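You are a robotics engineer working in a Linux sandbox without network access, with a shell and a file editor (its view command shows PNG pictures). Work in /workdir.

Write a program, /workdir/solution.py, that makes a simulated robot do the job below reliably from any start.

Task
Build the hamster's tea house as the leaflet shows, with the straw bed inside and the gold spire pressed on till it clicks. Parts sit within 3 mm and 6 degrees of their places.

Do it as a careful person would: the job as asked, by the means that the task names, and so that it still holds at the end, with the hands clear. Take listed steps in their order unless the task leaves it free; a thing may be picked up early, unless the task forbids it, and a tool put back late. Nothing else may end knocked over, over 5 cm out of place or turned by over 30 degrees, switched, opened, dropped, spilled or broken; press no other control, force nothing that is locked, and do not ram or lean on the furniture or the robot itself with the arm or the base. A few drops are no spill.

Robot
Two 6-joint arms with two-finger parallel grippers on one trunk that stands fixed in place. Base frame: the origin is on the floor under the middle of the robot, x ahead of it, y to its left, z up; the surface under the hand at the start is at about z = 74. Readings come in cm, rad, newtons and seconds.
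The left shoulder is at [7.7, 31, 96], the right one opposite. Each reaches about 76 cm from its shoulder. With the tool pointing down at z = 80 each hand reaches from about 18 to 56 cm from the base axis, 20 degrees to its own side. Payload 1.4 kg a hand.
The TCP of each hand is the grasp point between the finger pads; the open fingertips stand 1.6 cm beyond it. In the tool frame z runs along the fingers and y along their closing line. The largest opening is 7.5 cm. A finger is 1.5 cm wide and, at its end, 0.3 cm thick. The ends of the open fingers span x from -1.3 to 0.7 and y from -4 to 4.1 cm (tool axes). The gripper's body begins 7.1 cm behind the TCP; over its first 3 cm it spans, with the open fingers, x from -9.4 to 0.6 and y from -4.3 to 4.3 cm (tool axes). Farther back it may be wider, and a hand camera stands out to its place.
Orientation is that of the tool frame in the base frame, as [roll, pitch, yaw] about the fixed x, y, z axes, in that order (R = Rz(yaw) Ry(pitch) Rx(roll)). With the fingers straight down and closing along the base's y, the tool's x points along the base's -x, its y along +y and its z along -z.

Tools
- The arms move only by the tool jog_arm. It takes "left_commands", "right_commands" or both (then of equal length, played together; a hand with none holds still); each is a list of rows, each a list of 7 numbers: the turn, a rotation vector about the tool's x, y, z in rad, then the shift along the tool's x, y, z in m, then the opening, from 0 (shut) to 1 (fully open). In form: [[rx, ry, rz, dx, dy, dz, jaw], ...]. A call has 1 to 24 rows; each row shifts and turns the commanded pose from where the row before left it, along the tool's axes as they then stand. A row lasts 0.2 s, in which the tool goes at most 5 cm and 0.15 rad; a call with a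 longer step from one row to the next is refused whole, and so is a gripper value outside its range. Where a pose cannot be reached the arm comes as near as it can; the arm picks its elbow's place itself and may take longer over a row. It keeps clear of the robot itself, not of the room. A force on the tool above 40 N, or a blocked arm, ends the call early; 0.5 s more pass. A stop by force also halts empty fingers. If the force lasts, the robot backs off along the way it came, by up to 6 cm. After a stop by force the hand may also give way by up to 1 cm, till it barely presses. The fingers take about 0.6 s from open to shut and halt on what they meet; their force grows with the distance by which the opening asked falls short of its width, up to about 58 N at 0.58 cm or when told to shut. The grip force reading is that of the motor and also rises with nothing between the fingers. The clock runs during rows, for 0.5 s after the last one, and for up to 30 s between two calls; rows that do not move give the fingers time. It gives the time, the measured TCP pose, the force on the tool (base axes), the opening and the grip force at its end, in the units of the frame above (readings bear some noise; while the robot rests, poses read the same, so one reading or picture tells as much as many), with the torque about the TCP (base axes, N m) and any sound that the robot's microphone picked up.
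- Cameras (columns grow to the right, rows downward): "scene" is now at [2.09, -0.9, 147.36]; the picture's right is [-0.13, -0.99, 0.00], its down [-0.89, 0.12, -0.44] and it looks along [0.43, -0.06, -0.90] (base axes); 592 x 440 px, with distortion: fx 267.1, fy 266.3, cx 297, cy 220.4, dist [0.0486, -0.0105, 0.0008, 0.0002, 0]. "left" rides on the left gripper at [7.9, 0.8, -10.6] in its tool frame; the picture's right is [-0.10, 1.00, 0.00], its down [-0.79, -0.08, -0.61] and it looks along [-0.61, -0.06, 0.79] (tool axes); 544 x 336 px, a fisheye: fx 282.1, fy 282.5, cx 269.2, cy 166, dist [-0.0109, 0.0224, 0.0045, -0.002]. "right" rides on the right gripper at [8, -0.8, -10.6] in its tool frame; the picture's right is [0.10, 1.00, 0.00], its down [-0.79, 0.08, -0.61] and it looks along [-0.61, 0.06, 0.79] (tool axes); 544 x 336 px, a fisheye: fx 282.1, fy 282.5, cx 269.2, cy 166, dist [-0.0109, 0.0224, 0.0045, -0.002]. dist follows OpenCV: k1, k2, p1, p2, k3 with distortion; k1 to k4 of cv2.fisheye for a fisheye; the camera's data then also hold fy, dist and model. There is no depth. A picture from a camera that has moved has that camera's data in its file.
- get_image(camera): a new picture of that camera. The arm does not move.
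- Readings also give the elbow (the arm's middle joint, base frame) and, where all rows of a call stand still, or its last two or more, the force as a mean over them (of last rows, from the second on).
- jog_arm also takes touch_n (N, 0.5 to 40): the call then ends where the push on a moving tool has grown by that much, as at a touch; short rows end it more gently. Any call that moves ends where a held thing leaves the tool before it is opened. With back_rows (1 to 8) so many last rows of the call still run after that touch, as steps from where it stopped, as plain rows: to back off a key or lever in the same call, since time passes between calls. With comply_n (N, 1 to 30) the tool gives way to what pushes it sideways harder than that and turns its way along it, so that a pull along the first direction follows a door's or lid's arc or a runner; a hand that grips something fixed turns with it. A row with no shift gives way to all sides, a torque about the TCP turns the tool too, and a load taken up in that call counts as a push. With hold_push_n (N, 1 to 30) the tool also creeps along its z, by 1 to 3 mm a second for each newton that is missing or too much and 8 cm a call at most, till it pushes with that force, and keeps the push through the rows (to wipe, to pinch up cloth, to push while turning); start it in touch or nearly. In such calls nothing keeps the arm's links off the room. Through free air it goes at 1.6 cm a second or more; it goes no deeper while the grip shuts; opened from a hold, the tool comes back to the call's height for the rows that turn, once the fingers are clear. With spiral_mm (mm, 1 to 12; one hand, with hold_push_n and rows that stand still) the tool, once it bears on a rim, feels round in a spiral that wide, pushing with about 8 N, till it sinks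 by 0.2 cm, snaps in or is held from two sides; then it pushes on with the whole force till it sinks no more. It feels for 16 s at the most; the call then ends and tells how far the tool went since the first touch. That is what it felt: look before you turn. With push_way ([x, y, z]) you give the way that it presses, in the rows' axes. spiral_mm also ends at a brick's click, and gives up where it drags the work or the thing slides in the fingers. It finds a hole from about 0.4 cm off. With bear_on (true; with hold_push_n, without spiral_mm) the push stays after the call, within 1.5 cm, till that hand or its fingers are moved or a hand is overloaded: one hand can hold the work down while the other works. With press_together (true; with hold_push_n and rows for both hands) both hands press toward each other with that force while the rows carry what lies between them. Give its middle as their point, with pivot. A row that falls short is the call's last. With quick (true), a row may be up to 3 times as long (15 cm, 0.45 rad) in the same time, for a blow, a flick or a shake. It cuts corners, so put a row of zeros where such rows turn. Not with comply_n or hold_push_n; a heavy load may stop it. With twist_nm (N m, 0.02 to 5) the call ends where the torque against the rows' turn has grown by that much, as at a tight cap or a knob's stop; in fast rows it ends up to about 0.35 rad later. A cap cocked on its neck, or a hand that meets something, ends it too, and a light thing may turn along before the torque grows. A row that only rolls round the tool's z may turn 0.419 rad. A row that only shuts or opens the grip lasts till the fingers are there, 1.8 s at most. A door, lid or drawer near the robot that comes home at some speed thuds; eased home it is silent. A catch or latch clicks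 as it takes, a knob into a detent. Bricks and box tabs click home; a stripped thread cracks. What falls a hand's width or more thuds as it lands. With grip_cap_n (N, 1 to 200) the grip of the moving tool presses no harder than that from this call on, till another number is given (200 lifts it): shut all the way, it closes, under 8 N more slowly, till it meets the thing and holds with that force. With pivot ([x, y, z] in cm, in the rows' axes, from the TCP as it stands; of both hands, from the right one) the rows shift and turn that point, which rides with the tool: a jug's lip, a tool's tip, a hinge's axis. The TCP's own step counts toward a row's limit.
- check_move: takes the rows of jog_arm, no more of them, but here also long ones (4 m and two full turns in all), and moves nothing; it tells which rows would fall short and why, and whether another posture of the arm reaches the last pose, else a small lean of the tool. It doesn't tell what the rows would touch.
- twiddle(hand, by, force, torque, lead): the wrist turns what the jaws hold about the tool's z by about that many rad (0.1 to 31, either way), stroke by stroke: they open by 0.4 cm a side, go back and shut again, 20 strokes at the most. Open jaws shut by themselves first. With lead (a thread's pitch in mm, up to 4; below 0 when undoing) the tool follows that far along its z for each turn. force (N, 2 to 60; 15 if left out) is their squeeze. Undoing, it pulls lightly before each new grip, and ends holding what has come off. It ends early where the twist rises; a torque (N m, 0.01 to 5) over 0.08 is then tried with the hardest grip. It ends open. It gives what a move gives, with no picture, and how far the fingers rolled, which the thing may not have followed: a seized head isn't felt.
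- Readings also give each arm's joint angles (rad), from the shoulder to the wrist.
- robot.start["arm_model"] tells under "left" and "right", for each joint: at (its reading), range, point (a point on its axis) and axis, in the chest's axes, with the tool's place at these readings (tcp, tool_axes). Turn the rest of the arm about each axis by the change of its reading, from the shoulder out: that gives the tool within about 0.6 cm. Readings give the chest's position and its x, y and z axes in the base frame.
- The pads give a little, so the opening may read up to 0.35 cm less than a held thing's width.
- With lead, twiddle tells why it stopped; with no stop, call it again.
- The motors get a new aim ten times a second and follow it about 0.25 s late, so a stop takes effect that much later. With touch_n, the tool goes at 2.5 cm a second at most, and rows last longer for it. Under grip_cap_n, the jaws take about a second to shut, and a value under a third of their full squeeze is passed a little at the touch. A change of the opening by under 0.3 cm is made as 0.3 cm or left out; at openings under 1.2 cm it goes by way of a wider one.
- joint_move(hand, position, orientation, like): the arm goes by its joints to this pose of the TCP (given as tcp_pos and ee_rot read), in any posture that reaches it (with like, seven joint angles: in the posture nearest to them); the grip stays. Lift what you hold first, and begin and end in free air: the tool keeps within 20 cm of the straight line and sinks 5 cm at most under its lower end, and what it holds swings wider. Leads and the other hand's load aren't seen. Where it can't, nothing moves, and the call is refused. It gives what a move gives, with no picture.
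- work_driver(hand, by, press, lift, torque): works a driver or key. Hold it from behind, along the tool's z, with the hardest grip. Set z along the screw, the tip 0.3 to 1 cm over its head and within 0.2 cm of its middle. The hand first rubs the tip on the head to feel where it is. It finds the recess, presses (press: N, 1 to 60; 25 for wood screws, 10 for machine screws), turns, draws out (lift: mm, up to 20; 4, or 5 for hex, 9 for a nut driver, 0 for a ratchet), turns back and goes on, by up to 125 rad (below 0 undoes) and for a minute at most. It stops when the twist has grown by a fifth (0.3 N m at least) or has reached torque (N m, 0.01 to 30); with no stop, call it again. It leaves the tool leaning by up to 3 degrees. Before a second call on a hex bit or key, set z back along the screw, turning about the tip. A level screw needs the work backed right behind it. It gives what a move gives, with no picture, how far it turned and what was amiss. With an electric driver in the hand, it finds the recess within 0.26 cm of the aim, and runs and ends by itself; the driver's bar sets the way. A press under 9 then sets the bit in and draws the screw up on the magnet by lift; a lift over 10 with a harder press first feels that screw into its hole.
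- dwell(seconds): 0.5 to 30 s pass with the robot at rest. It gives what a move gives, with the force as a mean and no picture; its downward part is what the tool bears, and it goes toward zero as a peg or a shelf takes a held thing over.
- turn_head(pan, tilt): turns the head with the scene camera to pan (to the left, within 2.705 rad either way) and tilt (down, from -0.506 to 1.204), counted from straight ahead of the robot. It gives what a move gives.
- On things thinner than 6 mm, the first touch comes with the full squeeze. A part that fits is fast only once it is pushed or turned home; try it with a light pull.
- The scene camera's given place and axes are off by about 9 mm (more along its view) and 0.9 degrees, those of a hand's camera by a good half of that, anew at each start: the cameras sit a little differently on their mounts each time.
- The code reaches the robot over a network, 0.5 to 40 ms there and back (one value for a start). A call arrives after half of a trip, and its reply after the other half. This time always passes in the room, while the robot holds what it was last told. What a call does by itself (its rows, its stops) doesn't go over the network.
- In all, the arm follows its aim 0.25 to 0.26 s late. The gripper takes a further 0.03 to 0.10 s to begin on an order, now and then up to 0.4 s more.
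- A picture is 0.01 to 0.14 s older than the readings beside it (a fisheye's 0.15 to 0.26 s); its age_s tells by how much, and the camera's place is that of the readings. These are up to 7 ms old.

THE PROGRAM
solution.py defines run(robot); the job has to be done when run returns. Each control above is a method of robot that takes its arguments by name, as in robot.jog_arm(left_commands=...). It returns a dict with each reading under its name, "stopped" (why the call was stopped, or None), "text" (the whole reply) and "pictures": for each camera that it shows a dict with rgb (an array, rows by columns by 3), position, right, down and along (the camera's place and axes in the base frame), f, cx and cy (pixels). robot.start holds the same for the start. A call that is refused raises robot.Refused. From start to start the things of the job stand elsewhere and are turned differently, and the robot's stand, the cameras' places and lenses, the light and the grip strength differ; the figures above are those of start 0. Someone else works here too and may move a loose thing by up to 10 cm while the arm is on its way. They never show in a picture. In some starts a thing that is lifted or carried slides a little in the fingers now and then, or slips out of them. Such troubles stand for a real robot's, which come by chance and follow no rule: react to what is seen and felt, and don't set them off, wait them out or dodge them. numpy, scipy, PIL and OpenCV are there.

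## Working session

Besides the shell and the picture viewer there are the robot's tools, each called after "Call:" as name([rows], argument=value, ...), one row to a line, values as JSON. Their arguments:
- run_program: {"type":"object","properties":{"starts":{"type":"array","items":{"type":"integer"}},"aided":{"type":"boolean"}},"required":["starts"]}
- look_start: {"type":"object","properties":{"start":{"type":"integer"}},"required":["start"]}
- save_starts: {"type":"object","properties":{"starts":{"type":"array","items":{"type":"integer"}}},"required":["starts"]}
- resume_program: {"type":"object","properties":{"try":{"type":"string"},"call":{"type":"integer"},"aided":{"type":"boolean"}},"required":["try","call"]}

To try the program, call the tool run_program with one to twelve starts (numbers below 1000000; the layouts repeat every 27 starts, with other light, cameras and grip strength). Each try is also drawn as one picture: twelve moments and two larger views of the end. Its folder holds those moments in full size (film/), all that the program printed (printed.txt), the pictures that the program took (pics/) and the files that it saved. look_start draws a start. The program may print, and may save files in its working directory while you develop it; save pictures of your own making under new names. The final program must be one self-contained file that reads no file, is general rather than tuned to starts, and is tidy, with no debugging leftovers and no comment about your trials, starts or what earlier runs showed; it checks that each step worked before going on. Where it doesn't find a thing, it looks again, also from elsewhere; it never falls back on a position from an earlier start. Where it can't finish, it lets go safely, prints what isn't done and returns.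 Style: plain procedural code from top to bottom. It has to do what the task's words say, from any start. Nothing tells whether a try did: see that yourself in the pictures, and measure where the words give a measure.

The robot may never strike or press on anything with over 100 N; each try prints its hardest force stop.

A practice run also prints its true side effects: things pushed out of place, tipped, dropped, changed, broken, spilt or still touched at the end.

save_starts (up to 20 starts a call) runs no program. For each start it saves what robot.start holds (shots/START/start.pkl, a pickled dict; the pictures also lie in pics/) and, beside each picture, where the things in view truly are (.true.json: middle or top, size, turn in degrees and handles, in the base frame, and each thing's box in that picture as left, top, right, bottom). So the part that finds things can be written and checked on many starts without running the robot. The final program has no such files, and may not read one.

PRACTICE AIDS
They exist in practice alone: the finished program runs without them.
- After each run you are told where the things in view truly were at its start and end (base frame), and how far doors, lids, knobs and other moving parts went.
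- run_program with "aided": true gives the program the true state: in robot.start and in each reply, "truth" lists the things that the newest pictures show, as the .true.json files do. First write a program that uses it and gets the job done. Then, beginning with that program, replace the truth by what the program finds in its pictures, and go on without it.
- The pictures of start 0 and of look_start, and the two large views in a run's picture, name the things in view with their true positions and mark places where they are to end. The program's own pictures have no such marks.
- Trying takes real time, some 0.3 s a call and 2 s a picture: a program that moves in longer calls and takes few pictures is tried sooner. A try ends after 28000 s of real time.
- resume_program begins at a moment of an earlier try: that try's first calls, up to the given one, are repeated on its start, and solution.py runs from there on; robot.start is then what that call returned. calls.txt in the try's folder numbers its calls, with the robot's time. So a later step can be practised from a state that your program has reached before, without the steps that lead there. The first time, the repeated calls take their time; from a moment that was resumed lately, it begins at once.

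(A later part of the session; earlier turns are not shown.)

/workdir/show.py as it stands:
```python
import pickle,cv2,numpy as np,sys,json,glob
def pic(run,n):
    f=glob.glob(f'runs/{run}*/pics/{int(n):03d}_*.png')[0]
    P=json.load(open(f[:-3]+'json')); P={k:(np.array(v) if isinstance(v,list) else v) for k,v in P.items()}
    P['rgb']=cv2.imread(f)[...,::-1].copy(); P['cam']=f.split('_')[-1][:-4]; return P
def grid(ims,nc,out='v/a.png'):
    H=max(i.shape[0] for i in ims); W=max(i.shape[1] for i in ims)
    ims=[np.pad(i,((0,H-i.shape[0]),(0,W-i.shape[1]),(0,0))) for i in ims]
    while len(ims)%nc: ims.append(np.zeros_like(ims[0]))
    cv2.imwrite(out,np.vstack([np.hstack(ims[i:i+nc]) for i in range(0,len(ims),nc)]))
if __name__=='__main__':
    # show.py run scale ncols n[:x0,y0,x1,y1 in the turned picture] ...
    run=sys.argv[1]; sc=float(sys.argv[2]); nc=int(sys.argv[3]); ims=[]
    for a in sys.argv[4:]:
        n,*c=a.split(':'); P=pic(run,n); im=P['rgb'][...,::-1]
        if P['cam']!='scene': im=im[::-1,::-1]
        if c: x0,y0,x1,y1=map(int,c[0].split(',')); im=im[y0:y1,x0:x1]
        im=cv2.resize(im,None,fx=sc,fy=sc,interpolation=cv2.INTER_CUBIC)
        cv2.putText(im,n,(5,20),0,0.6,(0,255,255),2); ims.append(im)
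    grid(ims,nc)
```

```bash
cd /workdir && cat sm.sh lg.sh ov.py off.py lay.py t8.py; ./sm.sh 018
```

```text
#!/bin/bash
# sm.sh RUN : calls per step and troubles
for d in runs/$1*; do echo -n "${d##*start}: "; awk '/=====/{n=substr($1,2)+0; if(p!="") printf "%d%s ", n-p, (k>1?"(x" k ")":""); p=n; k=0} /\] lowered/{k++} /TROUBLE|STOP|REFUSED/{t=t "\n      " substr($0,1,110)} END{print "| real " r t} /===== end/{r=$(NF-2)}' $d/log.txt | head -${2:-8}; done
#!/bin/bash
# lg.sh RUN from to [exclude pattern]
awk -F'[][]' -v a=$2 -v b=$3 '/^\[[0-9]+\]/{on=($2+0>=a && $2+0<=b)} on' runs/$1*/log.txt | grep -v "guess\|  camera\|${4:-  miss}" | sed 's/np.float64//g; s/array//g; s/  */ /g; s/\[ /[/g; s/ \]/]/g; s/[(),]//g' | cut -c1-${5:-170}
# ov.py RUN scale ncols name[:x0,y0,x1,y1] ...   (names are prefixes after o_; coordinates in the 2x overlay)
import sys,glob,cv2
from show import grid
run=sys.argv[1]; sc=float(sys.argv[2]); ims=[]
for a in sys.argv[4:]:
    n,*c=a.split(':'); num,*rest=n.split('_')
    d=run if '/' in run else glob.glob(f'runs/{run}*')[0]
    for f in sorted(glob.glob(f"{d}/o_{int(num):04d}_{'_'.join(rest)}*.jpg")):
        im=cv2.imread(f)
        if c: x0,y0,x1,y1=map(int,c[0].split(',')); im=im[y0:y1,x0:x1]
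        im=cv2.resize(im,None,fx=sc,fy=sc,interpolation=cv2.INTER_AREA if sc<1 else cv2.INTER_CUBIC)
        cv2.putText(im,f.split('o_')[-1][:-4],(5,20),0,0.6,(0,255,255),2); ims.append(im)
grid(ims,int(sys.argv[3]))
import sys,pickle,glob,json,time
import build
exec(compile(build.source(),'sol','exec'))
from show import grid
cv2.setNumThreads(1)
DEV['dir']='/workdir/v'; DEV['snaps']=False
class Start:
    class Refused(Exception): pass
    def __init__(s,n): s.start=pickle.load(open(f'shots/{n}/start.pkl','rb'))
from tl import things as truth_things
def floor_of(s):
    T=truth_things(s)
    for t in T:
        if 'floor' in t['name']: return t['centre'][:2]
    for t in T:
        if 'doorway' in t['name']: return [round(t['centre'][0]+.8,1),round(t['centre'][1]-21.5,1)]
    for t in T:
        if 'paper' in t['name']: return [round(t['centre'][0]-5.2,1),round(t['centre'][1]-30,1)]
    p=[t['centre'] for t in T if 'railing' in t['name']]
    return [round(max(c[0] for c in p)+2.5,1),round(p[0][1]+32.5,1)]
NAMES=dict(bed='straw',wide_roof='wide',storey='storey',top_roof='pointed',spire='spire')
def true_of(s,key):
    F=np.r_[floor_of(s),75.7]
    for t in truth_things(s):
        if NAMES[key] in t['name']: return np.array(t['centre'])-F,t['yaw'],t['tilt']
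class Diverged(Exception): pass
def rundir(run): return glob.glob(f'/workdir/runs/{run}*')[0]
def load_rec(run):
    d=rundir(run); rec=pickle.load(open(d+'/rec.pkl','rb'))
    files=sorted(glob.glob(d+'/pics/*.png'),key=lambda f:int(f.split('/')[-1].split('_')[0]))
    first=[f for f in files if f.split('/')[-1].startswith('000_')]; rest_=[f for f in files if f not in first]; k=0
    for n,name,kw,r in rec:
        if isinstance(r,dict):
            for c,p in r['pictures'].items():
                if name=='start': p['file']=([f for f in first if c in f.split('/')[-1]] or [None])[0]
                elif k<len(rest_):
                    while k<len(rest_)-1 and not (c in rest_[k].split('/')[-1] and np.allclose(json.load(open(rest_[k][:-3]+'json'))['position'],p['position'])): k+=1
                    p['file']=rest_[k]; k+=1
    return {n:(name,kw,r) for n,name,kw,r in rec}
def with_rgb(r):
    r=dict(r); r['pictures']={c:dict(p,rgb=cv2.imread(p['file'])[...,::-1].copy()) for c,p in r['pictures'].items() if p.get('file')}; return r
class Replay:
    class Refused(Exception): pass
    def __init__(s,run,n=0):
        s.rec=load_rec(run); s.start=with_rgb(s.rec[min(s.rec)][2]); DEV['n']=n
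    def __getattr__(s,name):
        def call(**k):
            DEV['n']+=1
            if DEV['n'] not in s.rec or s.rec[DEV['n']][0]!=name: raise Diverged(DEV['n'],name)
            r=s.rec[DEV['n']][2]
            if isinstance(r,str): raise s.Refused(r)
            return with_rgb(r)
        return call
def restore(run,n):
    S.clear(); S.update(loads(open(rundir(run)+'/ck_%04d.pkl'%n,'rb').read())); S['robot']=Replay(run,n); return S['robot']
def view_at(n):
    """the picture of call n on the present state's camera"""
    r=with_rgb(S['robot'].rec[n][2]); c,p=list(r['pictures'].items())[0]
    return make_view(p,c,S['scene'] if c=='scene' else S['arms'][c=='right']['eye'])
import types
def replay(run,n,stop,fn):
    """replays fn from checkpoint n; gives (views,lines) of the snap at call `stop`"""
    restore(run,n); got={}
    class Done(Exception): pass
    def sn(views,lines,label=''):
        if DEV['n']>=stop: got.update(views=views,lines=lines); raise Done
    g=globals(); old=g['snap']; g['snap']=sn
    try: fn()
    except Done: pass
    g['snap']=old
    return got['views'],got['lines']
def wire(im,view,things,sc,col=(0,255,255)):
    for th in things:
        R,t=world(th); m=th['model']
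        for a,b in m['points'][m['edges']]:
            p=(project(view,np.linspace(a,b,6)@R.T+t)+.5)*sc-.5
            if view['lens']['model']=='fisheye': p=np.array(im.shape[1::-1])-1-p
            cv2.polylines(im,[np.round(p*16).astype('i4')],False,col,1,cv2.LINE_AA,4)
    return im
def nextstep(): install(*steps()[S['next']])
def pts(make,g): return np.vstack([c for c,_ in make(g)])
def bundle(G,jobs,free,keys,reach=4,sig=.3,spacing=3):
    allth={id(t):t for j in jobs for t in j[1]}.values()
    L=gather(jobs,free,reach,spacing); cols=np.zeros((len(L['job']),len(keys))); cache={}
    for j,(v,things,wanted) in enumerate(jobs):
        for k,th in enumerate(things):
            m=(L['job']==j)&(L['number']==k)
            if not m.any() or 'make' not in th: continue
            if id(th['make']) not in cache:
                p0=pts(th['make'],G); cache[id(th['make'])]=[(pts(th['make'],{**G,key:G[key]+.01})-p0)/.01 for key in keys]
            e=th['model']['edges'][L['edge'][m]]; s=L['share'][m][:,None]; R=world(th)[0]
            for c,d in enumerate(cache[id(th['make'])]):
                if not d.any(): continue
                D=(d[e[:,0]]*(1-s)+d[e[:,1]]*s)@R.T
                cols[m,c]=((project(v,L['point'][m]+1e-3*D)-L['pixel'][m])*L['normal'][m]).sum(1)*1e3*sig
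    L['slopes']=np.hstack([L['slopes'],cols])
    start=np.concatenate([t['step'] for t in free]+[np.zeros(len(keys))])
    step,firm=settle(L,start,np.zeros_like(start),(reach/2,reach/3,reach/3,reach/4))
    for k,t in enumerate(free): set_step(t,(start+step)[6*k:6*k+6])
    sd=np.sqrt(np.diag(np.linalg.inv(firm)))[6*len(free):]*sig
    for c,key in enumerate(keys): G[key]+=step[6*len(free)+c]*sig
    remake(G,allth)
    print('met',L['met'][L['clear']].mean().round(3),'rms',L['miss'][L['met']].std().round(3),' '.join('%s=%.2f(%.2f)'%(k,G[k],e) for k,e in zip(keys,sd)))
    return L
def remake(G,things):
    sh={}
    for th in things:
        if 'make' in th:
            if id(th['make']) not in sh: sh[id(th['make'])]=shape(th['make'](G))
            th['model']=sh[id(th['make'])]
def collect(run,n,stop,fn=None):
    """replays from checkpoint n; gives frozen (n, views, things) of each look up to call `stop`"""
    restore(run,n); got=[]
    class Done(Exception): pass
    def sn(views,lines,label=''):
        th=[dict(node(*world(t),t['model']),kind=t.get('kind'),fixed=t.get('fixed'),held=t['parent'] is not None) for t in sights()]
        got.append((DEV['n'],[dict(node(*world(v)),lens=v['lens'],rgb=v['rgb'].astype('f2')) for v in views],th))
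        if DEV['n']>=stop: raise Done
    g=globals(); old=g['snap']; g['snap']=sn
    try: (fn or nextstep)()
    except (Done,Diverged,Trouble) as e: print(run,n,'ended',DEV['n'],type(e).__name__,e)
    g['snap']=old
    return got
def thaw(v):
    v['rgb']=v['rgb'].astype('f4'); v['maps']=colour_maps(v['rgb']); return v
from off import *
def stage(s):
    """sets up layout s from the truth; the spire's direction comes from the scene picture"""
    r=Start(s); set_up(r); F=floor_of(s)
    b=find_board(r.start['pictures']['scene']); v=make_view(r.start['pictures']['scene'],'scene',S['scene'])
    set_board((np.eye(3),np.r_[F,75.7]))
    for arm in S['arms']:
        arm['q']=arm['motor']=joints_for(arm,parked(arm))[0]; arm['tool']['R'],arm['tool']['t']=parked(arm)
    S['room'].append(find_leaflet(v))
    out={}
    for k in('wide_roof','top_roof','storey','bed','spire'):
        p=S['parts'][k][0]; T=None
        for s2 in (s%27,s%27+27):
            if s2<40 and T is None: T=true_of(s2,k)
        if T is None: out[k]=None; continue
        c,yaw,tilt=T; sort=p['kind']; solid=[t for t in S['things'] if t is not p]; p['lost']=False
        under=ground(c,2*sort['radius']+1,solid[:1]); ring=lathe((0.8*sort['radius'],0)); slope=under(c+ring)@ring
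        downhill=-unit(slope)*(np.linalg.norm(slope)>sort['radius'])*(tilt>3)
        face=min((f for f,_ in sort['rests']),key=lambda f:abs(degrees_between(Z@f,Z)-tilt))
        lay(p,rz(np.radians(yaw))@face,c,under,downhill); out[k]=(c.round(1),round(yaw),round(tilt),round(degrees_between(p['R'][:,2],Z)))
        if k=='spire':
            old=world(p); m=find_in(v,p)
            if m<0.2 or np.linalg.norm(middle_of(p)-c)>1.5: p['R'],p['t']=old; out[k]+=('?',)
    return F,out
from lay import *
def desc(part,plan): return '%s%d/%d'%(plan['arm']['name'][0],degrees_between((world(part)[0]@plan['hold'][0])[:,2],-Z),degrees_between((plan['seat'][0]@plan['hold'][0])[:,2],-Z))+('d%.1f'%plan['seat'][3] if plan['seat'][3] else '')+('L' if plan['width']==3.2 else '')
def bring(part,seats,base=None):
    global o
    t0=time.time(); o+=' '
    for hop in range(4):
        plan=plan_move(part,seats,2)
        if plan is None: o+='%s:NONE'%part['kind']['name'][:4]; break
        o+=desc(part,plan); R,t=plan['seat'][:2]
        if 0.9<R[2,2]<.99: R=rotm(np.cross(R[:,2],Z)/np.sin(.26)*.26)@R; t=t*[1,1,0]
        part['R'],part['t']=R,t
        if any(plan['seat'] is x for x in seats): break
        o+='(%.0f)>'%plan['cost']
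    if plan and plan['cost']>6: o+='(%.0f)'%plan['cost']
    if time.time()-t0>3: o+='[%ds]'%(time.time()-t0)
    if seats[0][2]: part['R'],part['t']=seats[0][:2]
import off; off.bring=bring; off.locate=lambda p:None
for s in map(int,sys.argv[1:]):
    F,out=stage(s); o='%2d F%s %s'%(s,F,out['spire'] and out['spire'][-1]=='?' and '?' or '')
    for name in ('spire','storey','top_roof'):
        if out[name]: clear_the_way(S['parts'][name][0])
    o+=' |'
    for k in range(15): install(*steps()[k])
    print(o,flush=True)
56: 5 92 59 55 99(x2) 65 126(x2) 76 688(x9) 152(x2) 62 84 127(x2) 57 66 86 | real 4500.22
      [1190] TROUBLE the wall does not go in
      [1599] STOP right stopped in row 7 (right hand): the held thing left the tool; the commanded pose is now the m
      [1600] TROUBLE the wide roof has slipped from the fingers
59: 5 54 51 55 54 50 100 85 102(x2) 63 70 61 50 65 52 109 | real 2759.46
61: 5 44 62 65 52 48 82 81 72 62 91 71 130(x4) 76 60 138 | real 3204.77
63: 5 82 154(x2) 73(x2) 85 64 73 114 71 319(x4) | real 2596.81
      [977] TROUBLE the wall has not stayed in its place
      [1025] TROUBLE there is no way to grip the wall
      [1032] TROUBLE there is no way to grip the wall
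      [1038] TROUBLE there is no way to grip the wall
      [1044] TROUBLE there is no way to grip the wall
      [1050] TROUBLE there is no way to grip the wall
      [1056] TROUBLE there is no way to grip the wall
66: 39 54 130(x2) 72(x2) 72 69 60 91 77 99 59 51 62 59 63 147 | real 3213.14
67: 60 63 76 62 95 65 111 91 106 136(x2) 71 72 152(x2) 128(x2) 68 235(x3) | real 4505.74
      [27] TROUBLE there is no way to grip the spire
      [1502] STOP left stopped in row 2 (left hand): the arm was blocked (hand on something outside); the commanded 
      [1504] STOP left stopped in row 6 (left hand): the arm was blocked (hand on something outside); the commanded 
      [1506] STOP left stopped in row 6 (left hand): the arm was blocked (hand on something outside); the commanded 
      [1558] STOP left stopped in row 2 (left hand): the arm was blocked (hand on something outside); the commanded 
      [1560] STOP left stopped in row 6 (left hand): the arm was blocked (hand on something outside); the commanded 
      [1562] STOP left stopped in row 6 (left hand): the arm was blocked (hand on something outside); the commanded 
```

View /workdir/start0/pics/000_scene.png

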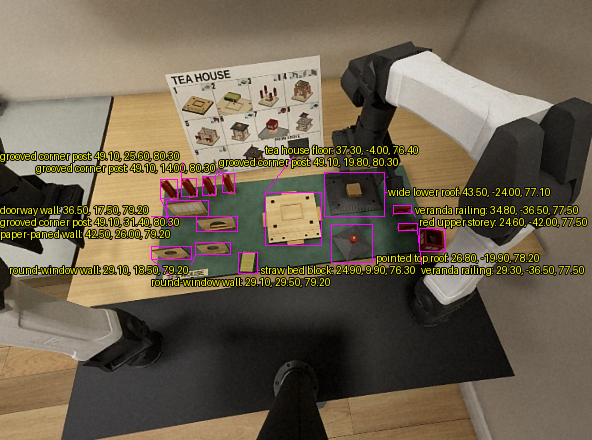

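```bash
cd /workdir && grep "=====" runs/018_start67/log.txt | tail -3; ./lg.sh 018_start67 1345 1600 "  miss\|widen\|follow\|look " 170 | head -120
```

```text
[1310] ===== step 13 pointed roof robot t 1590.80 real 3372.44 cpu 542.55
[1378] ===== step 14 spire robot t 1680.50 real 3535.32 cpu 556.77
[1613] ===== end robot t 2015.80 real 4505.74 cpu 655.92
[1347] part pointed roof 0.63 [0.02 -0. -0.02 -0.03 -0.09 -0.09] t [1.84 0.12 13.15] r [-0.7 -1.5 0.3]
[1347] line up False 2 [-0.25 -0.19 -0.21 0.54 0.89 -0.48]
[1355] part pointed roof 0.57 [-0.02 0. 0.02 0.01 -0.05 0.07] t [1.36 -0.15 12.77] r [-0.4 -0.7 -0.3]
[1355] line up False 3 [0.23 0.08 0.17 0.21 0.05 0.15]
[1362] part pointed roof 0.58 [0.01 0.01 -0.02 0.04 0.06 -0.09] t [1.57 -0.1 12.74] r [-0.2 -0.8 -0.1]
[1362] line up False 4 [0.01 0.03 0.2 0.02 0.24 -0.04]
[1362] lower 1.05 [-0.05 0.07 -1.05 0.3 0.77 -0.04] F [-0.2 0.0 -0.4]
[1363] lower 1.02 [0.03 0.02 -1.02 0.2 0.58 -0.04] F [-4.5 2.9 -2.7]
[1364] lower 0.98 [0.02 -0.02 -0.98 0.08 0.59 -0.09] F [0.7 -0.3 1.0]
[1365] lower 0.96 [-0.02 0. -0.96 0.11 0.65 -0.09] F [-0.9 0.6 -0.8]
[1366] lower 0.91 [-0.03 0.01 -0.91 0.09 0.61 -0.09] F [-0.6 0.0 -1.0]
[1367] lower 0.91 [-0.03 0.01 -0.91 0.09 0.61 -0.09] F [-1.7 0.7 -1.2]
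[1368] lower 0.52 [0.01 -0.02 -0.52 -0.14 0.21 -0.07] F [-1.7 0.3 -1.7]
[1369] lower -0.03 [0.08 -0.05 0.03 -0.45 -0.39 -0.06] F [-6.8 3.0 -1.8]
[1372] part pointed roof 0.61 [0. 0. -0.01 -0.03 -0.06 0.01] t [1.45 0.02 11.74] r [0.5 0.2 -0.1]
[1372] lowered 0.05 [0.07 -0.05 -0.05 -0.36 -0.3 -0.06]
[1378] part pointed roof 0.87 [-0.06 0.04 0.02 -0.07 0.18 0.55] t [1.46 0.01 11.71] r [0. 0.1 0.4]
[1378] placed 0.87 [0.06 -0.04 -0.02 0.07 -0.18 -0.55]
[1378] ===== step 14 spire robot t 1680.50 real 3535.32 cpu 556.77
[1378] plan right 11.88 open 3.70 lean 28.51 t [-12.17 -0.22 2.05] r [-54.5 142.9 14.6] to t [-5.6 -20. 0.74] r [0. 90. 0.] 0.0 0.0
[1383] part spire 0.55 [0.1 -0.05 -0. -0.02 0.02 -0.82] t [-12.3 -0.43 0.93] r [-32.3 87.4 32.3]
[1383] find spire 0.73 t [-12.28 -0.42 1.07] r [-40.8 101.7 29.8]
[1383] plan right 14.76 open 2.30 lean 19.84 t [-11.98 -0.14 2.02] r [-60. 149.7 10.5] to t [-6.87 -13.13 0.74] r [-100.8 41.8 100.8] 0.0 0.0
[1387] part spire 0.88 [-0.01 0.02 0.01 0.06 -0.07 0.61] t [-12.28 -0.42 1.07] r [-41.3 101.5 30.3]
[1390] part spire 0.90 [-0. -0.02 0.01 -0.01 -0.01 -0.06] t [-12.29 -0.43 1.08] r [-41.2 101.5 30.2]
[1399] grasp miss [0.03 -0.1 -0.09 -0. 0. 0.]
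[1400] gap 1.38 force 34.30
[1405] part spire 0.58 [0.04 -0. -0.02 -0.01 -0.39 0.03] t [-6.59 -13.66 2.91] r [-101.8 42.9 100.5]
[1407] lower 0.49 [0.03 0.18 -0.49 0.08 -0.22 0.19] F [-1.0 -1.5 -0.2]
[1408] lower 0.15 [0.06 0.09 -0.15 -0.26 -0.34 -0.04] F [0.3 0.1 -0.3]
[1409] lower 0.13 [0.03 0.07 -0.13 -0.31 -0.28 -0.03] F [-1.5 -0.7 0.1]
[1410] lower 0.13 [0.04 0.05 -0.13 -0.37 -0.3 -0.02] F [-0.3 -0.2 -0.4]
[1411] lower 0.07 [0.08 0.07 -0.07 -0.31 -0.43 -0.02] F [-5.2 -1.7 0.7]
[1412] lower 0.07 [0.02 0.01 -0.07 -0.47 -0.3 0.] F [-0.3 -0.4 -1.0]
[1413] lower 0.06 [0.01 -0. -0.06 -0.49 -0.26 -0.] F [-1.5 -1.1 -1.1]
[1414] lower 0.06 [0.02 -0.04 -0.06 -0.5 -0.25 -0.] F [-4.2 -1.2 -0.5]
[1415] lower 0.06 [0.02 -0.04 -0.06 -0.5 -0.25 -0.] F [0.5 -0.1 1.1]
[1416] lower 0.04 [0.08 -0.01 -0.04 -0.42 -0.41 0.] F [-4.1 -1.4 0.0]
[1417] lower 0.03 [0.16 0.03 -0.03 -0.34 -0.59 -0.02] F [-5.9 -0.8 0.4]
[1423] part spire 0.83 [-0.06 0.06 -0. -0.08 -0.07 0.36] t [-7.04 -12.97 0.78] r [-100.7 41.2 101.5]
[1423] find spire 0.00 t [-7.04 -12.97 0.78] r [-100.7 41.2 101.5]
[1423] plan left 6.18 open 2.70 lean 52.01 t [-8.41 -11.63 1.58] r [49.2 120.2 -24.] to t [1.47 0.01 15.91] r [-0.1 0.1 -89.6] 0.9 0
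[1430] part spire 0.70 [-0.21 0.17 -0.02 0.12 0.13 -0.46] t [-7.26 -12.82 0.75] r [-100.2 41.4 101.4]
[1430] find spire 0.81 t [-7.29 -12.83 0.74] r [-99.8 42.9 99.9]
[1433] part spire 0.59 [0.03 -0.03 0. -0.02 0.01 -0.41] t [-7.27 -12.87 0.74] r [-99.5 43.2 99.6]
[1438] grasp miss [0. 0.04 0.03 -0. 0. -0.]
[1439] gap 1.36 force 36.50
[1442] watch t [-10.93 -6.79 25.21] r [-33.1 123.4 16.5]
[1447] part spire 0.72 [0.25 -0.01 -0.13 -0.02 -0.53 -0.03] t [1.41 -0.35 19.05] r [0.2 0.2 -89.]
[1447] line up False 0 [0.07 0.35 -1.78 -0.36 -0.92 -0.51]
[1454] part spire 0.83 [-0. -0. -0. 0. 0.12 -0.] t [1.31 -0.39 17.3] r [0.4 -0.9 -90.5]
[1454] line up False 1 [0.17 0.38 -0.04 0.15 -0.11 0.91]
[1460] part spire 0.83 [0.01 0. -0.03 0. 0.29 0.] t [1.61 0.14 17.41] r [0.9 -0.5 -89.3]
[1460] line up False 2 [-0.13 -0.14 -0.14 -0.43 -0.04 -0.22]
[1467] part spire 0.77 [-0.01 0. 0.01 0. 0.07 0.01] t [1.43 0. 17.22] r [0.3 -0.8 -90.]
[1467] line up False 3 [0.05 -0.01 0.04 0.1 -0.21 0.45]
[1467] lower 1.31 [0.02 -0. -1.31 0.24 0.4 0.45] F [-0.6 -0.3 0.4]
[1468] lower 0.98 [0.08 -0.01 -0.98 0.14 -0.11 0.45] F [-3.6 0.6 -0.7]
[1469] lower 0.99 [0.04 -0. -0.99 0.17 -0.02 0.41] F [-1.4 -0.1 -0.7]
[1470] lower 0.97 [-0.05 0.02 -0.97 0.21 0.19 0.41] F [0.3 -1.4 -0.4]
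[1471] lower 0.92 [0.08 -0.01 -0.92 0.13 -0.21 0.41] F [-1.9 0.9 -0.4]
[1472] lower 0.95 [-0.03 0.01 -0.95 0.2 0.14 0.41] F [2.2 0.0 0.2]
[1473] lower 0.89 [-0.03 -0.01 -0.89 0.2 0.08 0.45] F [0.1 -0.4 -0.3]
[1474] lower 0.89 [-0.06 -0.02 -0.89 0.21 0.15 0.42] F [1.1 -1.0 -0.2]
[1475] lower 0.71 [0.06 -0.03 -0.71 0.18 -0.41 0.44] F [0.3 -0.2 -0.5]
[1476] lower 0.46 [-0.03 -0.01 -0.46 0.18 -0.41 0.44] F [0.3 -0.3 -0.2]
[1477] lower 0.43 [-0.05 -0. -0.43 0.17 -0.42 0.44] F [-5.0 0.0 0.7]
[1478] lower 0.44 [-0.12 0.01 -0.44 0.22 -0.24 0.41] F [-2.1 0.5 0.0]
[1479] lower 0.25 [-0.1 0.02 -0.25 0.21 -0.52 0.39] F [-5.4 0.5 1.0]
[1480] lower 0.23 [-0.1 0.02 -0.23 0.2 -0.56 0.38] F [-4.5 -0.4 2.1]
[1481] lower 0.14 [-0.07 0.04 -0.14 0.3 -0.75 0.4] F [-6.4 1.1 1.8]
[1482] lower 0.17 [-0.06 0.06 -0.17 0.41 -0.77 0.42] F [-6.6 0.9 2.7]
[1483] lower 0.11 [-0.05 0.06 -0.11 0.41 -0.87 0.42] F [-3.4 -0.3 2.7]
[1484] lower 0.09 [-0.04 0.06 -0.09 0.4 -0.91 0.42] F [-3.2 -0.3 3.6]
[1485] lower 0.09 [-0.02 0.05 -0.09 0.37 -0.99 0.42] F [0.0 0.6 0.2]
[1486] lower 0.09 [-0.05 0.05 -0.09 0.35 -0.93 0.38] F [2.3 0.3 1.0]
[1487] lower 0.09 [-0.05 0.05 -0.09 0.35 -0.93 0.38] F [2.5 0.2 0.8]
[1488] lower 0.09 [-0.05 0.05 -0.09 0.35 -0.93 0.38] F [1.6 0.5 0.8]
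[1489] lower 0.07 [-0.04 0.03 -0.07 0.25 -0.94 0.38] F [-0.2 0.1 -0.1]
[1493] part spire 0.82 [-0.02 0. 0.04 0. -0.14 0.] t [1.51 -0.03 16.06] r [-0.6 0.1 -89.9]
[1493] lowered 0.15 [-0.06 0.03 -0.15 0.27 -0.74 0.39]
[1494] press 5 -0.00 [-0.04 -0.07 0. -0.22 -0.84 0.32] F [1.4 0.5 8.3] False
[1495] press 8 -0.06 [-0.02 -0.12 0.06 -0.42 -0.95 0.25] F [-1.5 -0.3 10.7] False
[1496] press 11 -0.14 [-0.02 -0.12 0.14 -0.47 -1.03 0.24] F [1.8 -0.4 16.1] False
[1497] press 14 -0.28 [0.06 -0.11 0.28 -0.35 -1.13 0.28] F [2.5 0.5 18.4] False
[1498] press 17 -0.38 [0.13 -0.13 0.38 -0.38 -1.26 0.28] F [-0.8 0.7 20.1] False
[1499] press 20 -0.55 [0.16 -0.16 0.55 -0.56 -1.42 0.26] F [2.1 0.3 25.4] False
[1500] press 23 -0.92 [0.26 -0.22 0.92 -0.81 -1.84 0.24] F [3.3 -0.2 27.0] False
[1501] press 26 -1.13 [0.26 -0.23 1.13 -0.87 -1.93 0.22] F [2.0 -0.2 29.6] False
[1502] STOP left stopped in row 2 left hand: the arm was blocked hand on something outside; the commanded pose is now the measured one []
[1503] press 29 -0.08 [0.09 0.1 0.08 0.77 -0.8 0.46] F [-0.2 0.1 0.9] False
[1504] STOP left stopped in row 6 left hand: the arm was blocked hand on something outside; the commanded pose is now the measured one []
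[1505] press 32 0.03 [0.03 0.14 -0.03 0.94 -0.3 0.73] F [-0.2 -0.3 1.0] False
[1506] STOP left stopped in row 6 left hand: the arm was blocked hand on something outside; the commanded pose is now the measured one []
[1507] press 35 0.09 [0.04 0.12 -0.09 1.09 0.4 1.01] F [0.3 0.9 1.9] False
[1512] part spire 0.83 [0.04 0. -0.07 0. 0.05 0.01] t [1.43 -0.02 17.59] r [-0.5 -1.6 -90.4]
[1512] line up False 0 [0.06 0.01 -0.33 1.17 -0.19 0.9]
[1517] part spire 0.78 [-0. -0. 0.02 0. -0.06 -0.] t [1.13 -0.33 17.11] r [0.4 -0.4 -91.]
[1517] line up False 1 [0.35 0.32 0.16 -0.19 -0.4 1.47]
[1526] part spire 0.83 [-0. 0. 0. 0. 0.12 0.] t [1.6 0.05 17.23] r [-0.4 -1. -89.9]
[1526] line up False 2 [-0.12 -0.05 0.04 0.73 -0.51 0.32]
[1530] part spire 0.83 [-0.01 0. -0.02 -0. -0.08 -0.] t [1.45 0.01 17.31] r [-1.1 -0.9 -89.9]
[1530] line up False 3 [0.04 -0.02 -0.04 1.06 -1.05 0.37]
[1530] lower 1.39 [0. -0.01 -1.39 1.2 -0.43 0.36] F [0.2 -0.2 -0.6]
[1531] lower 1.31 [0.02 -0.01 -1.31 1.17 -0.56 0.36] F [1.1 0.2 0.0]
[1532] lower 1.22 [0.02 -0.01 -1.22 1.15 -0.67 0.36] F [2.5 -0.2 1.6]
[1533] lower 0.96 [0.05 -0.01 -0.96 1.1 -0.56 0.79] F [1.7 -0.6 0.0]
[1534] lower 0.99 [-0.18 0.04 -0.99 1.25 0.17 0.8] F [-0.2 -0.8 0.1]
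[1535] lower 0.71 [0.04 -0.01 -0.71 1.06 -0.73 0.79] F [-1.7 1.1 -0.6]
[1536] lower 0.62 [-0.04 0.01 -0.62 1.09 -0.61 0.79] F [0.0 -0.8 0.5]
[1537] lower 0.37 [-0.01 0. -0.37 1.02 -0.96 0.8] F [-1.5 -0.4 1.6]
[1538] lower 0.15 [0.04 -0.03 -0.15 0.85 -1.17 0.87] F [-2.0 0.7 1.0]
[1539] lower 0.16 [-0.03 -0.02 -0.16 0.86 -0.97 0.87] F [-5.4 0.2 2.1]
[1540] lower 0.16 [-0.04 -0.02 -0.16 0.87 -0.93 0.87] F [-6.2 0.2 2.0]
[1541] lower 0.16 [-0.04 -0.02 -0.16 0.87 -0.93 0.86] F [-3.7 -0.9 2.5]
[1542] lower 0.11 [-0.04 -0.01 -0.11 0.92 -1.08 0.8] F [-6.2 0.4 1.2]
[1543] lower 0.04 [-0.01 -0.01 -0.04 0.91 -1.23 0.82] F [-3.8 0.0 3.9]
[1544] lower 0.04 [-0.01 -0.01 -0.04 0.91 -1.23 0.82] F [-2.3 0.3 3.5]
[1545] lower 0.04 [-0.01 -0.01 -0.04 0.91 -1.23 0.82] F [-2.5 1.0 3.2]
[1546] lower 0.01 [-0.01 0.04 -0.01 1.12 -1.36 0.86] F [-8.5 0.7 2.9]
```

```bash
cd /workdir && ./lg.sh 018_start67 1546 1620 "  miss\|widen\|follow\|look \|  lower" 170 | head -60; for s in 59 61 66; do echo $s; grep "press\|plan " runs/018_start$s/log.txt | tail -9 | cut -c1-150; done; ls runs/018_start67 | head; cat runs/018_start67/calls.txt | sed -n 1494,1508p | cut -c1-200
```

```text
[1549] part spire 0.82 [-0.03 0. 0.05 0.01 0.05 0.01] t [1.55 -0.05 16.08] r [-1.5 -0.6 -90.4]
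[1549] lowered 0.16 [-0.11 0.05 -0.16 1.3 -0.86 0.83]
[1550] press 5 0.03 [-0.09 -0.01 -0.03 0.99 -0.98 0.79] F [1.4 1.1 8.7] False
[1551] press 8 -0.02 [-0.11 -0.04 0.02 0.84 -0.94 0.75] F [1.0 -0.1 11.2] False
[1552] press 11 -0.10 [-0.1 -0.07 0.1 0.69 -1.01 0.73] F [1.9 -0.4 15.6] False
[1553] press 14 -0.17 [-0.07 -0.09 0.17 0.64 -1.16 0.72] F [0.6 -0.1 17.5] False
[1554] press 17 -0.42 [0.09 -0.15 0.42 0.4 -1.53 0.7] F [1.6 -0.4 20.1] False
[1555] press 20 -0.50 [0.11 -0.18 0.5 0.28 -1.6 0.67] F [0.7 -0.1 23.9] False
[1556] press 23 -0.97 [0.18 -0.21 0.97 0.11 -2.14 0.66] F [0.6 -0.3 26.0] False
[1557] press 26 -1.13 [0.18 -0.23 1.13 0. -2.23 0.61] F [1.9 -0.9 31.0] False
[1558] STOP left stopped in row 2 left hand: the arm was blocked hand on something outside; the commanded pose is now the measured one []
[1559] press 29 -0.03 [-0.02 0.08 0.03 1.53 -1. 0.83] F [0.0 0.8 1.6] False
[1560] STOP left stopped in row 6 left hand: the arm was blocked hand on something outside; the commanded pose is now the measured one []
[1561] press 32 0.13 [-0.12 0.15 -0.13 1.83 -0.26 1.19] F [0.3 0.3 1.8] False
[1562] STOP left stopped in row 6 left hand: the arm was blocked hand on something outside; the commanded pose is now the measured one []
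[1563] press 35 0.14 [-0.06 0.16 -0.14 1.97 0.35 1.64] F [-1.4 0.3 0.5] False
[1568] part spire 0.80 [0.03 0.01 -0.04 0.01 0.61 0.01] t [1.65 -0.1 17.72] r [-1.6 -2.7 -91.]
[1568] line up False 0 [-0.08 0.14 -0.45 2.55 -0.2 1.52]
[1573] part spire 0.83 [-0.01 0. 0.03 0. -0.05 0.] t [1.37 -0.08 17.15] r [0.3 -0.4 -90.9]
[1573] line up False 1 [0.2 0.12 0.12 -0.17 -0.46 1.37]
[1577] part spire 0.83 [-0.01 0. -0. 0. -0. 0.] t [1.6 0.02 17.26] r [1.1 -0.4 -90.4]
[1577] line up False 2 [-0.03 0.02 0. -0.63 0.08 0.87]
[1597] part spire 0.78 [0. 0. 0.02 -0. -0.05 0.] t [1.52 -0.06 16.07] r [0.1 -0.2 -90.]
[1597] lowered 0.16 [-0.07 0.06 -0.16 -0.01 -0.09 0.44]
[1598] press 5 0.02 [-0.01 -0.01 -0.02 -0.34 -0.31 0.4] F [-0.8 0.4 7.3] False
[1599] press 8 -0.06 [0.02 -0.06 0.06 -0.55 -0.37 0.43] F [1.1 -0.1 11.6] False
[1600] press 11 -0.14 [0.06 -0.04 0.14 -0.44 -0.45 0.45] F [2.4 -0.5 16.6] False
[1601] press 14 -0.34 [0.2 -0.04 0.34 -0.39 -0.72 0.46] F [3.4 0.0 19.2] False
[1602] press 17 -0.48 [0.24 -0.12 0.48 -0.43 -0.95 0.38] F [-0.1 0.0 21.1] False
[1603] press 20 -0.60 [0.26 -0.14 0.6 -0.46 -0.92 0.38] F [-2.8 -0.6 23.1] False
[1604] press 23 -1.07 [0.32 -0.19 1.07 -0.68 -1.43 0.34] F [2.2 -0.8 25.8] False
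[1605] press 26 -1.30 [0.33 -0.23 1.3 -0.82 -1.46 0.18] F [0.8 -0.5 31.5] False
[1606] STOP left stopped in row 2 left hand: the arm was blocked hand on something outside; the commanded pose is now the measured one []
[1607] press 29 -0.11 [0.15 0.13 0.11 0.93 -0.18 0.47] F [-0.2 0.1 2.1] False
[1608] STOP left stopped in row 6 left hand: the arm was blocked hand on something outside; the commanded pose is now the measured one []
[1609] press 32 -0.02 [0.11 0.12 0.02 1.16 0.63 0.57] F [-2.3 -0.4 1.0] False
[1610] STOP left stopped in row 6 left hand: the arm was blocked hand on something outside; the commanded pose is now the measured one []
[1611] press 35 0.05 [0.13 0.12 -0.05 1.31 1.25 0.58] F [-0.1 0.8 0.8] False
[1613] Traceback most recent call last:
 File "solution.py" line 1948 in run
 install*step; done.appendk
 ~~~~~~~^^^^^^^
 File "solution.py" line 1923 in install
 bringpart [seat for drop in drops for seat in seats_atpart['kind'] pose depth drop] base
 ~~~~~^^^^^^^^^^^^^^^^^^^^^^^^^^^^^^^^^^^^^^^^^^^^^^^^^^^^^^^^^^^^^^^^^^^^^^^^^^^^^^^^^^^^^^^^^^^^
 File "solution.py" line 1894 in bring
 placearm arm['bound'] base if arrived else None
 ~~~~~^^^^^^^^^^^^^^^^^^^^^^^^^^^^^^^^^^^^^^^^^^^^^^
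 File "solution.py" line 1780 in place
 insertarms seat
 ~~~~~~^^^^^^^^^^^^
 File "solution.py" line 1731 in insert
 glidearm liftedworldarm['tool'] maxmouth + pins + 1 - height 0.5 0.5
 ~~~~~^^^^^^^^^^^^^^^^^^^^^^^^^^^^^^^^^^^^^^^^^^^^^^^^^^^^^^^^^^^^^^^^^^^^^^^^^^^
 File "solution.py" line 988 in glide
 ~~~~~~^^^^^^^^^^^^^^^^^^^^^^^^^^^^^^^^^^^^^^^^^^^^^^^^^^^^^^^^^^^^
 if not commandarm targets + targets[-1:] * 2 + [path[-1]]:
 ~~~~~~~^^^^^^^^^^^^^^^^^^^^^^^^^^^^^^^^^^^^^^^^^^^^^^
 File "solution.py" line 797 in command
 reply = S['robot'].jog_arm**{arm['name'] + '_commands': rows[first:first + 24]} **options
59
[578] plan left -0.20 open 2.56 lean 15.00 t [ 5.2  29.91  6.54] r [-119.3  119.3   15.7] to t [5.7 0.  1.2] r [  0.   0. 180.] (7.2, 0)
[641] plan right 0.99 open 2.80 lean 15.00 t [ -2.5  -32.64   3.73] r [-119.3  119.3   15.7] to t [-6.7  5.   0.2] r [0. 0. 0.] (1.0, 0)
[711] plan right 1.16 open 2.80 lean 15.00 t [ -8.   -32.64   3.73] r [-119.3  119.3   15.7] to t [-6.7 -5.   0.2] r [0. 0. 0.] (1.0, 0)
[772] plan right 0.33 open 6.20 lean 23.16 t [  5.76 -19.96   3.1 ] r [  0.2 156.8  -0.3] to t [1.5  0.   7.75] r [0. 0. 0.] (1.0, 0)
[822] plan right 0.36 open 7.20 lean 29.90 t [  3.71 -37.82   2.5 ] r [  1.2 150.1  -0.2] to t [ 1.48 -0.02  8.9 ] r [-0.1 -0.   0.1] (1.7, 0)
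[887] plan left -0.40 open 4.00 lean 14.80 t [-14.45 -17.55   4.62] r [ 81.5 145.5 -10.8] to t [ 1.54 -0.01 11.7 ] r [-0.   0.1  0. ] (0.8, 0)
[939] plan right 11.40 open 3.70 lean 4.88 t [-10.41 -42.43   0.38] r [-14.9 174.5   0.7] to t [ -6.87 -17.13   0.74] r [-100.8   41.8  100.8] (0.0, 0
[943] plan right 7.36 open 3.70 lean 22.48 t [-10.35 -42.76   0.23] r [  14.1 -157.     2.8] to t [ -8.36 -11.79   0.19] r [  3.9  14.6 -29.8] (0, 0)
[986] plan left 0.38 open 3.70 lean 7.54 t [ -8.18 -11.53   1.87] r [177.1  23.2 -11.7] to t [ 1.54 -0.08 15.89] r [ 0.3  0.1 89.8] (0.9, 0)
61
[1075] plan left 1.10 open 3.70 lean 29.95 t [-8.77 12.18  1.9 ] r [ 74.3 133.2 -19.7] to t [ 1.59  0.01 15.92] r [ 0.1 -0.2 31. ] (0.9, 0)
[1144]   press 5 0.08 [ 0.01  0.   -0.08 -0.1  -0.07  0.16] F [2.4, -1.1, 8.7] False
[1145]   press 8 0.06 [ 0.02 -0.01 -0.06 -0.12 -0.1   0.16] F [2.2, -1.5, 14.0] False
[1146]   press 11 -0.00 [ 0.14 -0.08  0.   -0.3  -0.38  0.19] F [-1.3, 1.1, 13.8] False
[1147]   press 14 -0.10 [ 0.19 -0.1   0.1  -0.4  -0.56  0.19] F [1.3, 0.6, 17.9] False
[1148]   press 17 -0.36 [ 0.36 -0.21  0.36 -0.66 -0.91  0.33] F [-1.1, 0.6, 20.4] False
[1149]   press 20 -0.49 [ 0.38 -0.24  0.49 -0.77 -1.04  0.31] F [0.5, -0.9, 24.0] False
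[1150]   press 23 -1.01 [ 0.45 -0.28  1.01 -1.1  -1.59  0.3 ] F [0.9, -1.2, 25.7] False
[1151]   press 26 -1.29 [ 0.53 -0.33  1.29 -1.23 -1.83  0.3 ] F [1.1, 0.1, 30.0] True
66
[1079] plan left 14.72 open 3.70 lean 0.35 t [-12.22  -4.77   1.94] r [166.7  67.6  -0.5] to t [ 5.6  16.    0.74] r [-127.3    0.   127.3] (0.0, 0.0)
[1117] plan right 6.81 open 3.70 lean 44.81 t [ 3.87 15.63  1.72] r [  1.4 135.2   0.3] to t [ -3.64 -16.21   0.19] r [-19.5   5.2 148.9] (0, 0)
[1160] plan right 0.40 open 3.70 lean 7.67 t [ -3.8  -16.19   2.13] r [ 44.8 166.5  -2.2] to t [ 1.46 -0.04 16.  ] r [  0.1   0.1 -29.9] (0.9, 0)
[1210]   press 5 0.34 [-0.09  0.04 -0.34  0.51 -0.3  -0.1 ] F [1.5, 1.7, 10.8] False
[1211]   press 8 0.34 [-0.02  0.09 -0.34  0.62 -0.47 -0.13] F [1.7, 1.9, 13.3] False
[1212]   press 11 0.27 [ 0.07  0.15 -0.27  0.79 -0.73 -0.13] F [2.4, 1.4, 16.3] False
[1213]   press 14 0.16 [ 0.14  0.17 -0.16  0.88 -0.97 -0.14] F [0.1, 0.2, 17.1] False
[1214]   press 17 0.12 [ 0.18  0.19 -0.12  0.97 -1.11 -0.12] F [0.3, 0.1, 19.3] False
[1215]   press 20 -0.20 [ 0.24  0.23  0.2   1.23 -1.5  -0.12] F [0.3, -0.4, 22.3] True
calls.txt
ck_0022.pkl
ck_0082.pkl
ck_0145.pkl
ck_0221.pkl
ck_0283.pkl
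ck_0378.pkl
ck_0443.pkl
ck_0554.pkl
ck_0645.pkl
1494 1899.5 s jog_arm
1495 1900.5 s jog_arm
1496 1901.4 s jog_arm
1497 1902.5 s jog_arm
1498 1903.5 s jog_arm
1499 1904.4 s jog_arm
1500 1905.3 s jog_arm
1501 1906.3 s jog_arm
1502 1907.5 s jog_arm
1503 1908.2 s joint_move
1504 1910.2 s jog_arm
1505 1910.9 s joint_move
1506 1912.8 s jog_arm
1507 1913.6 s joint_move
1508 1914.5 s jog_arm
```

```bash
cd /workdir && python3 - <<'E'
import pickle
rec=pickle.load(open('runs/018_start67/rec.pkl','rb'))
for n,name,kw,r in rec:
    if n in (1501,1502,1503,1504,1557,1558): print(n,name,kw); print(r['text'][:900] if isinstance(r,dict) else r); print()
for n,name,kw,r in rec:
    if isinstance(r,dict) and r.get('heard') and 'None' not in str(r.get('heard')): print(n, r['heard'])
E
python3 ov.py 018_start67 0.6 2 1493 1512
```

```text
1501 jog_arm {'left_commands': [[-0.026, -0.0519, -0.0142, -0.0128, 0.0038, 0.0131, 0.0], [0.0, -0.0, -0.0, 0.0, 0.0, -0.0, 0.0]]}
t: 1906.3
left_tcp_pos: [48.53, 7.21, 92.09]
left_ee_rot: [3.105, -0.672, -1.562]
left_contact_force: [2.0, -0.2, 29.6]
left_wrist_torque: [0.03, -0.12, 0.04]
left_finger_gap: 1.36
left_grip_force: 36.0
left_joint angles: [0.206, 0.688, 0.0, 1.393, 0.939, 0.908, 1.815]
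left_elbow: [24.32, 26.19, 116.41]
right_tcp_pos: [36.15, -0.2, 101.12]
right_ee_rot: [3.126, 0.93, -2.606]
right_contact_force: [-0.1, 0.2, -0.3]
right_wrist_torque: [0.02, 0.02, -0.01]
right_finger_gap: 7.5
right_grip_force: 0.1
right_joint angles: [0.852, -0.031, 0.0, 1.972, 0.291, 1.806, 0.192]
right_elbow: [6.78, -29.11, 122.39]
left joints allow a turn about the tool's z of: [4.014, -0.175]
chest position: [-0.04, -0.01, 95.99]
chest axes: [[1.0, 0.0, 0.0005], [0.0, 1.0, 0.0001], [-0.0005, -0.0001, 1.0]]
head pan, tilt: [-0.002, 1.051]

1502 jog_arm {'left_commands': [[-0.0254, -0.0497, -0.0133, -0.0118, 0.0038, 0.0122, 0.0], [-0.0, 0.0, 0.0, -0.0, -0.0, 0.0, 0.0]]}
t: 1907.5
left_tcp_pos: [48.8, 6.94, 93.37]
left_ee_rot: [-3.138, -0.696, -1.592]
left_contact_force: [0.2, -0.7, 4.1]
left_wrist_torque: [0.06, 0.04, 0.02]
left_finger_gap: 1.36
left_grip_force: 36.2
left_joint angles: [0.206, 0.667, 0.0, 1.388, 0.929, 0.89, 1.813]
left_elbow: [23.91, 26.2, 116.7]
right_tcp_pos: [36.13, -0.18, 101.12]
right_ee_rot: [3.126, 0.93, -2.604]
right_contact_force: [1.2, -0.9, -0.8]
right_wrist_torque: [0.02, 0.01, 0.0]
right_finger_gap: 7.5
right_grip_force: 0.0
right_joint angles: [0.853, -0.031, 0.0, 1.972, 0.291, 1.806, 0.192]
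right_elbow: [6.78, -29.11, 122.39]
left joints allow a turn about the tool's z of: [4.014, -0.175]
chest position: [0.0, -0.0, 95.99]
chest axes: [[1.0, 0.0, 0.0], [0.0, 1.0, 0.0], [0.0, 0.0, 1.0]]
head pan, tilt: [-0.002, 1.051]
stops so far: 1
stopped in row 2 (left hand): the arm was blocked (hand on something outside); the comman

1503 joint_move {'hand': 'left', 'position': [48.8, 6.940000000000005, 93.37], 'orientation': [-3.138, -0.696, -1.5919999999999996], 'like': [0.206, 0.667, 0.0, 1.388, 0.929, 0.89, 1.813]}
t: 1908.2
left_tcp_pos: [48.8, 6.84, 93.58]
left_ee_rot: [-3.136, -0.705, -1.595]
left_contact_force: [-0.2, 0.1, 0.9]
left_wrist_torque: [0.06, 0.0, -0.01]
left_finger_gap: 1.36
left_grip_force: 36.3
left_joint angles: [0.208, 0.665, 0.0, 1.388, 0.927, 0.881, 1.813]
left_elbow: [23.9, 26.2, 116.81]
right_tcp_pos: [36.13, -0.19, 101.12]
right_ee_rot: [3.126, 0.93, -2.604]
right_contact_force: [-0.5, -1.0, 0.2]
right_wrist_torque: [0.02, -0.05, 0.03]
right_finger_gap: 7.5
right_grip_force: 0.1
right_joint angles: [0.853, -0.031, 0.0, 1.972, 0.291, 1.806, 0.192]
right_elbow: [6.78, -29.11, 122.39]
chest position: [0.0, -0.0, 95.99]
chest axes: [[1.0, 0.0, 0.0], [0.0, 1.0, 0.0], [0.0, 0.0, 1.0]]
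head pan, tilt: [-0.002, 1.051]
stops so far: 1

1504 jog_arm {'left_commands': [[-0.0626, -0.1084, -0.042, -0.0323, 0.0165, 0.0148, 0.0], [-0.0627, -0.1084, -0.0421, -0.0311, 0.0141, 0.0192, 0.0], [-0.0626, -0.1084, -0.042, -0.0293, 0.0115, 0.0233, 0.0], [-0.0627, -0.1084, -0.0421, -0.027, 0.0087, 0.027, 0.0], [-0.0626, -0.1085, -0.042, -0.0241, 0.0058, 0.0303, 0.0], [-0.0, 0.0, -0.0, -0.0, 0.0, -0.0, 0.0]]}
t: 1910.2
left_tcp_pos: [48.76, 6.9, 93.37]
left_ee_rot: [-3.133, -0.698, -1.6]
left_contact_force: [0.1, -0.6, 4.7]
left_wrist_torque: [0.09, 0.01, -0.01]
left_finger_gap: 1.36
left_grip_force: 36.0
left_joint angles: [0.206, 0.667, 0.0, 1.389, 0.927, 0.887, 1.808]
left_elbow: [23.9, 26.21, 116.69]
right_tcp_pos: [36.12, -0.17, 101.13]
right_ee_rot: [3.126, 0.93, -2.604]
right_contact_force: [1.2, 0.3, 0.1]
right_wrist_torque: [-0.02, -0.02, 0.02]
right_finger_gap: 7.5
right_grip_force: 0.0
right_joint angles: [0.853, -0.031, 0.0, 1.972, 0.291, 1.806, 0.192]
right_elbow: [6.78, -29.11, 122.39]
left joints allow a turn about the tool's z of: [4.014, -0.175]
chest position: [0.0, -0.0, 95.99]
chest axes: [[1.0, 0.0, 0.0001], [0.0, 1.0, 0.0], [-0.0001, 0.0, 1.0]]
head pan, tilt: [-0.002, 1.051]
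stops so far: 2
stopped in row 6 (left hand): the arm was blocked (hand on something outside); t

1557 jog_arm {'left_commands': [[-0.028, -0.0512, -0.0165, -0.0133, 0.0033, 0.0139, 0.0], [0.0, -0.0, -0.0, -0.0, -0.0, -0.0, 0.0]]}
t: 1960.1
left_tcp_pos: [48.56, 7.13, 92.06]
left_ee_rot: [3.1, -0.684, -1.567]
left_contact_force: [1.9, -0.9, 31.0]
left_wrist_torque: [0.03, -0.1, 0.01]
left_finger_gap: 1.36
left_grip_force: 36.4
left_joint angles: [0.204, 0.698, 0.0, 1.381, 0.948, 0.895, 1.803]
left_elbow: [24.6, 26.1, 116.18]
right_tcp_pos: [36.11, -0.16, 101.14]
right_ee_rot: [3.126, 0.93, -2.604]
right_contact_force: [-0.9, 0.0, 0.0]
right_wrist_torque: [-0.01, 0.01, -0.02]
right_finger_gap: 7.5
right_grip_force: 0.0
right_joint angles: [0.853, -0.031, 0.0, 1.972, 0.293, 1.806, 0.192]
right_elbow: [6.78, -29.11, 122.39]
left joints allow a turn about the tool's z of: [4.014, -0.175]
chest position: [-0.04, -0.0, 95.99]
chest axes: [[1.0, 0.0, 0.0005], [0.0, 1.0, 0.0001], [-0.0005, -0.0001, 1.0]]
head pan, tilt: [-0.002, 1.051]
stops so far: 3

1558 jog_arm {'left_commands': [[-0.025, -0.051, -0.012, -0.0116, 0.0039, 0.0118, 0.0], [0.0, 0.0, 0.0, 0.0, 0.0, 0.0, 0.0]]}
t: 1961.1
left_tcp_pos: [48.84, 6.95, 93.28]
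left_ee_rot: [3.138, -0.705, -1.595]
left_contact_force: [-0.7, 1.1, 3.5]
left_wrist_torque: [0.07, -0.01, 0.04]
left_finger_gap: 1.36
left_grip_force: 35.9
left_joint angles: [0.204, 0.681, 0.0, 1.375, 0.939, 0.88, 1.803]
left_elbow: [24.2, 26.2, 116.48]
right_tcp_pos: [36.11, -0.15, 101.14]
right_ee_rot: [3.126, 0.93, -2.604]
right_contact_force: [0.1, 0.3, 0.4]
right_wrist_torque: [-0.03, 0.01, -0.01]
right_finger_gap: 7.5
right_grip_force: 0.0
right_joint angles: [0.853, -0.031, 0.0, 1.972, 0.293, 1.808, 0.192]
right_elbow: [6.78, -29.11, 122.39]
left joints allow a turn about the tool's z of: [4.014, -0.175]
chest position: [0.0, 0.01, 95.99]
chest axes: [[1.0, 0.0001, 0.0], [-0.0001, 1.0, 0.0], [0.0, 0.0, 1.0]]
head pan, tilt: [-0.002, 1.051]
stops so far: 4
stopped in row 2 (left hand): the arm was blocked (hand on something outside); t
```

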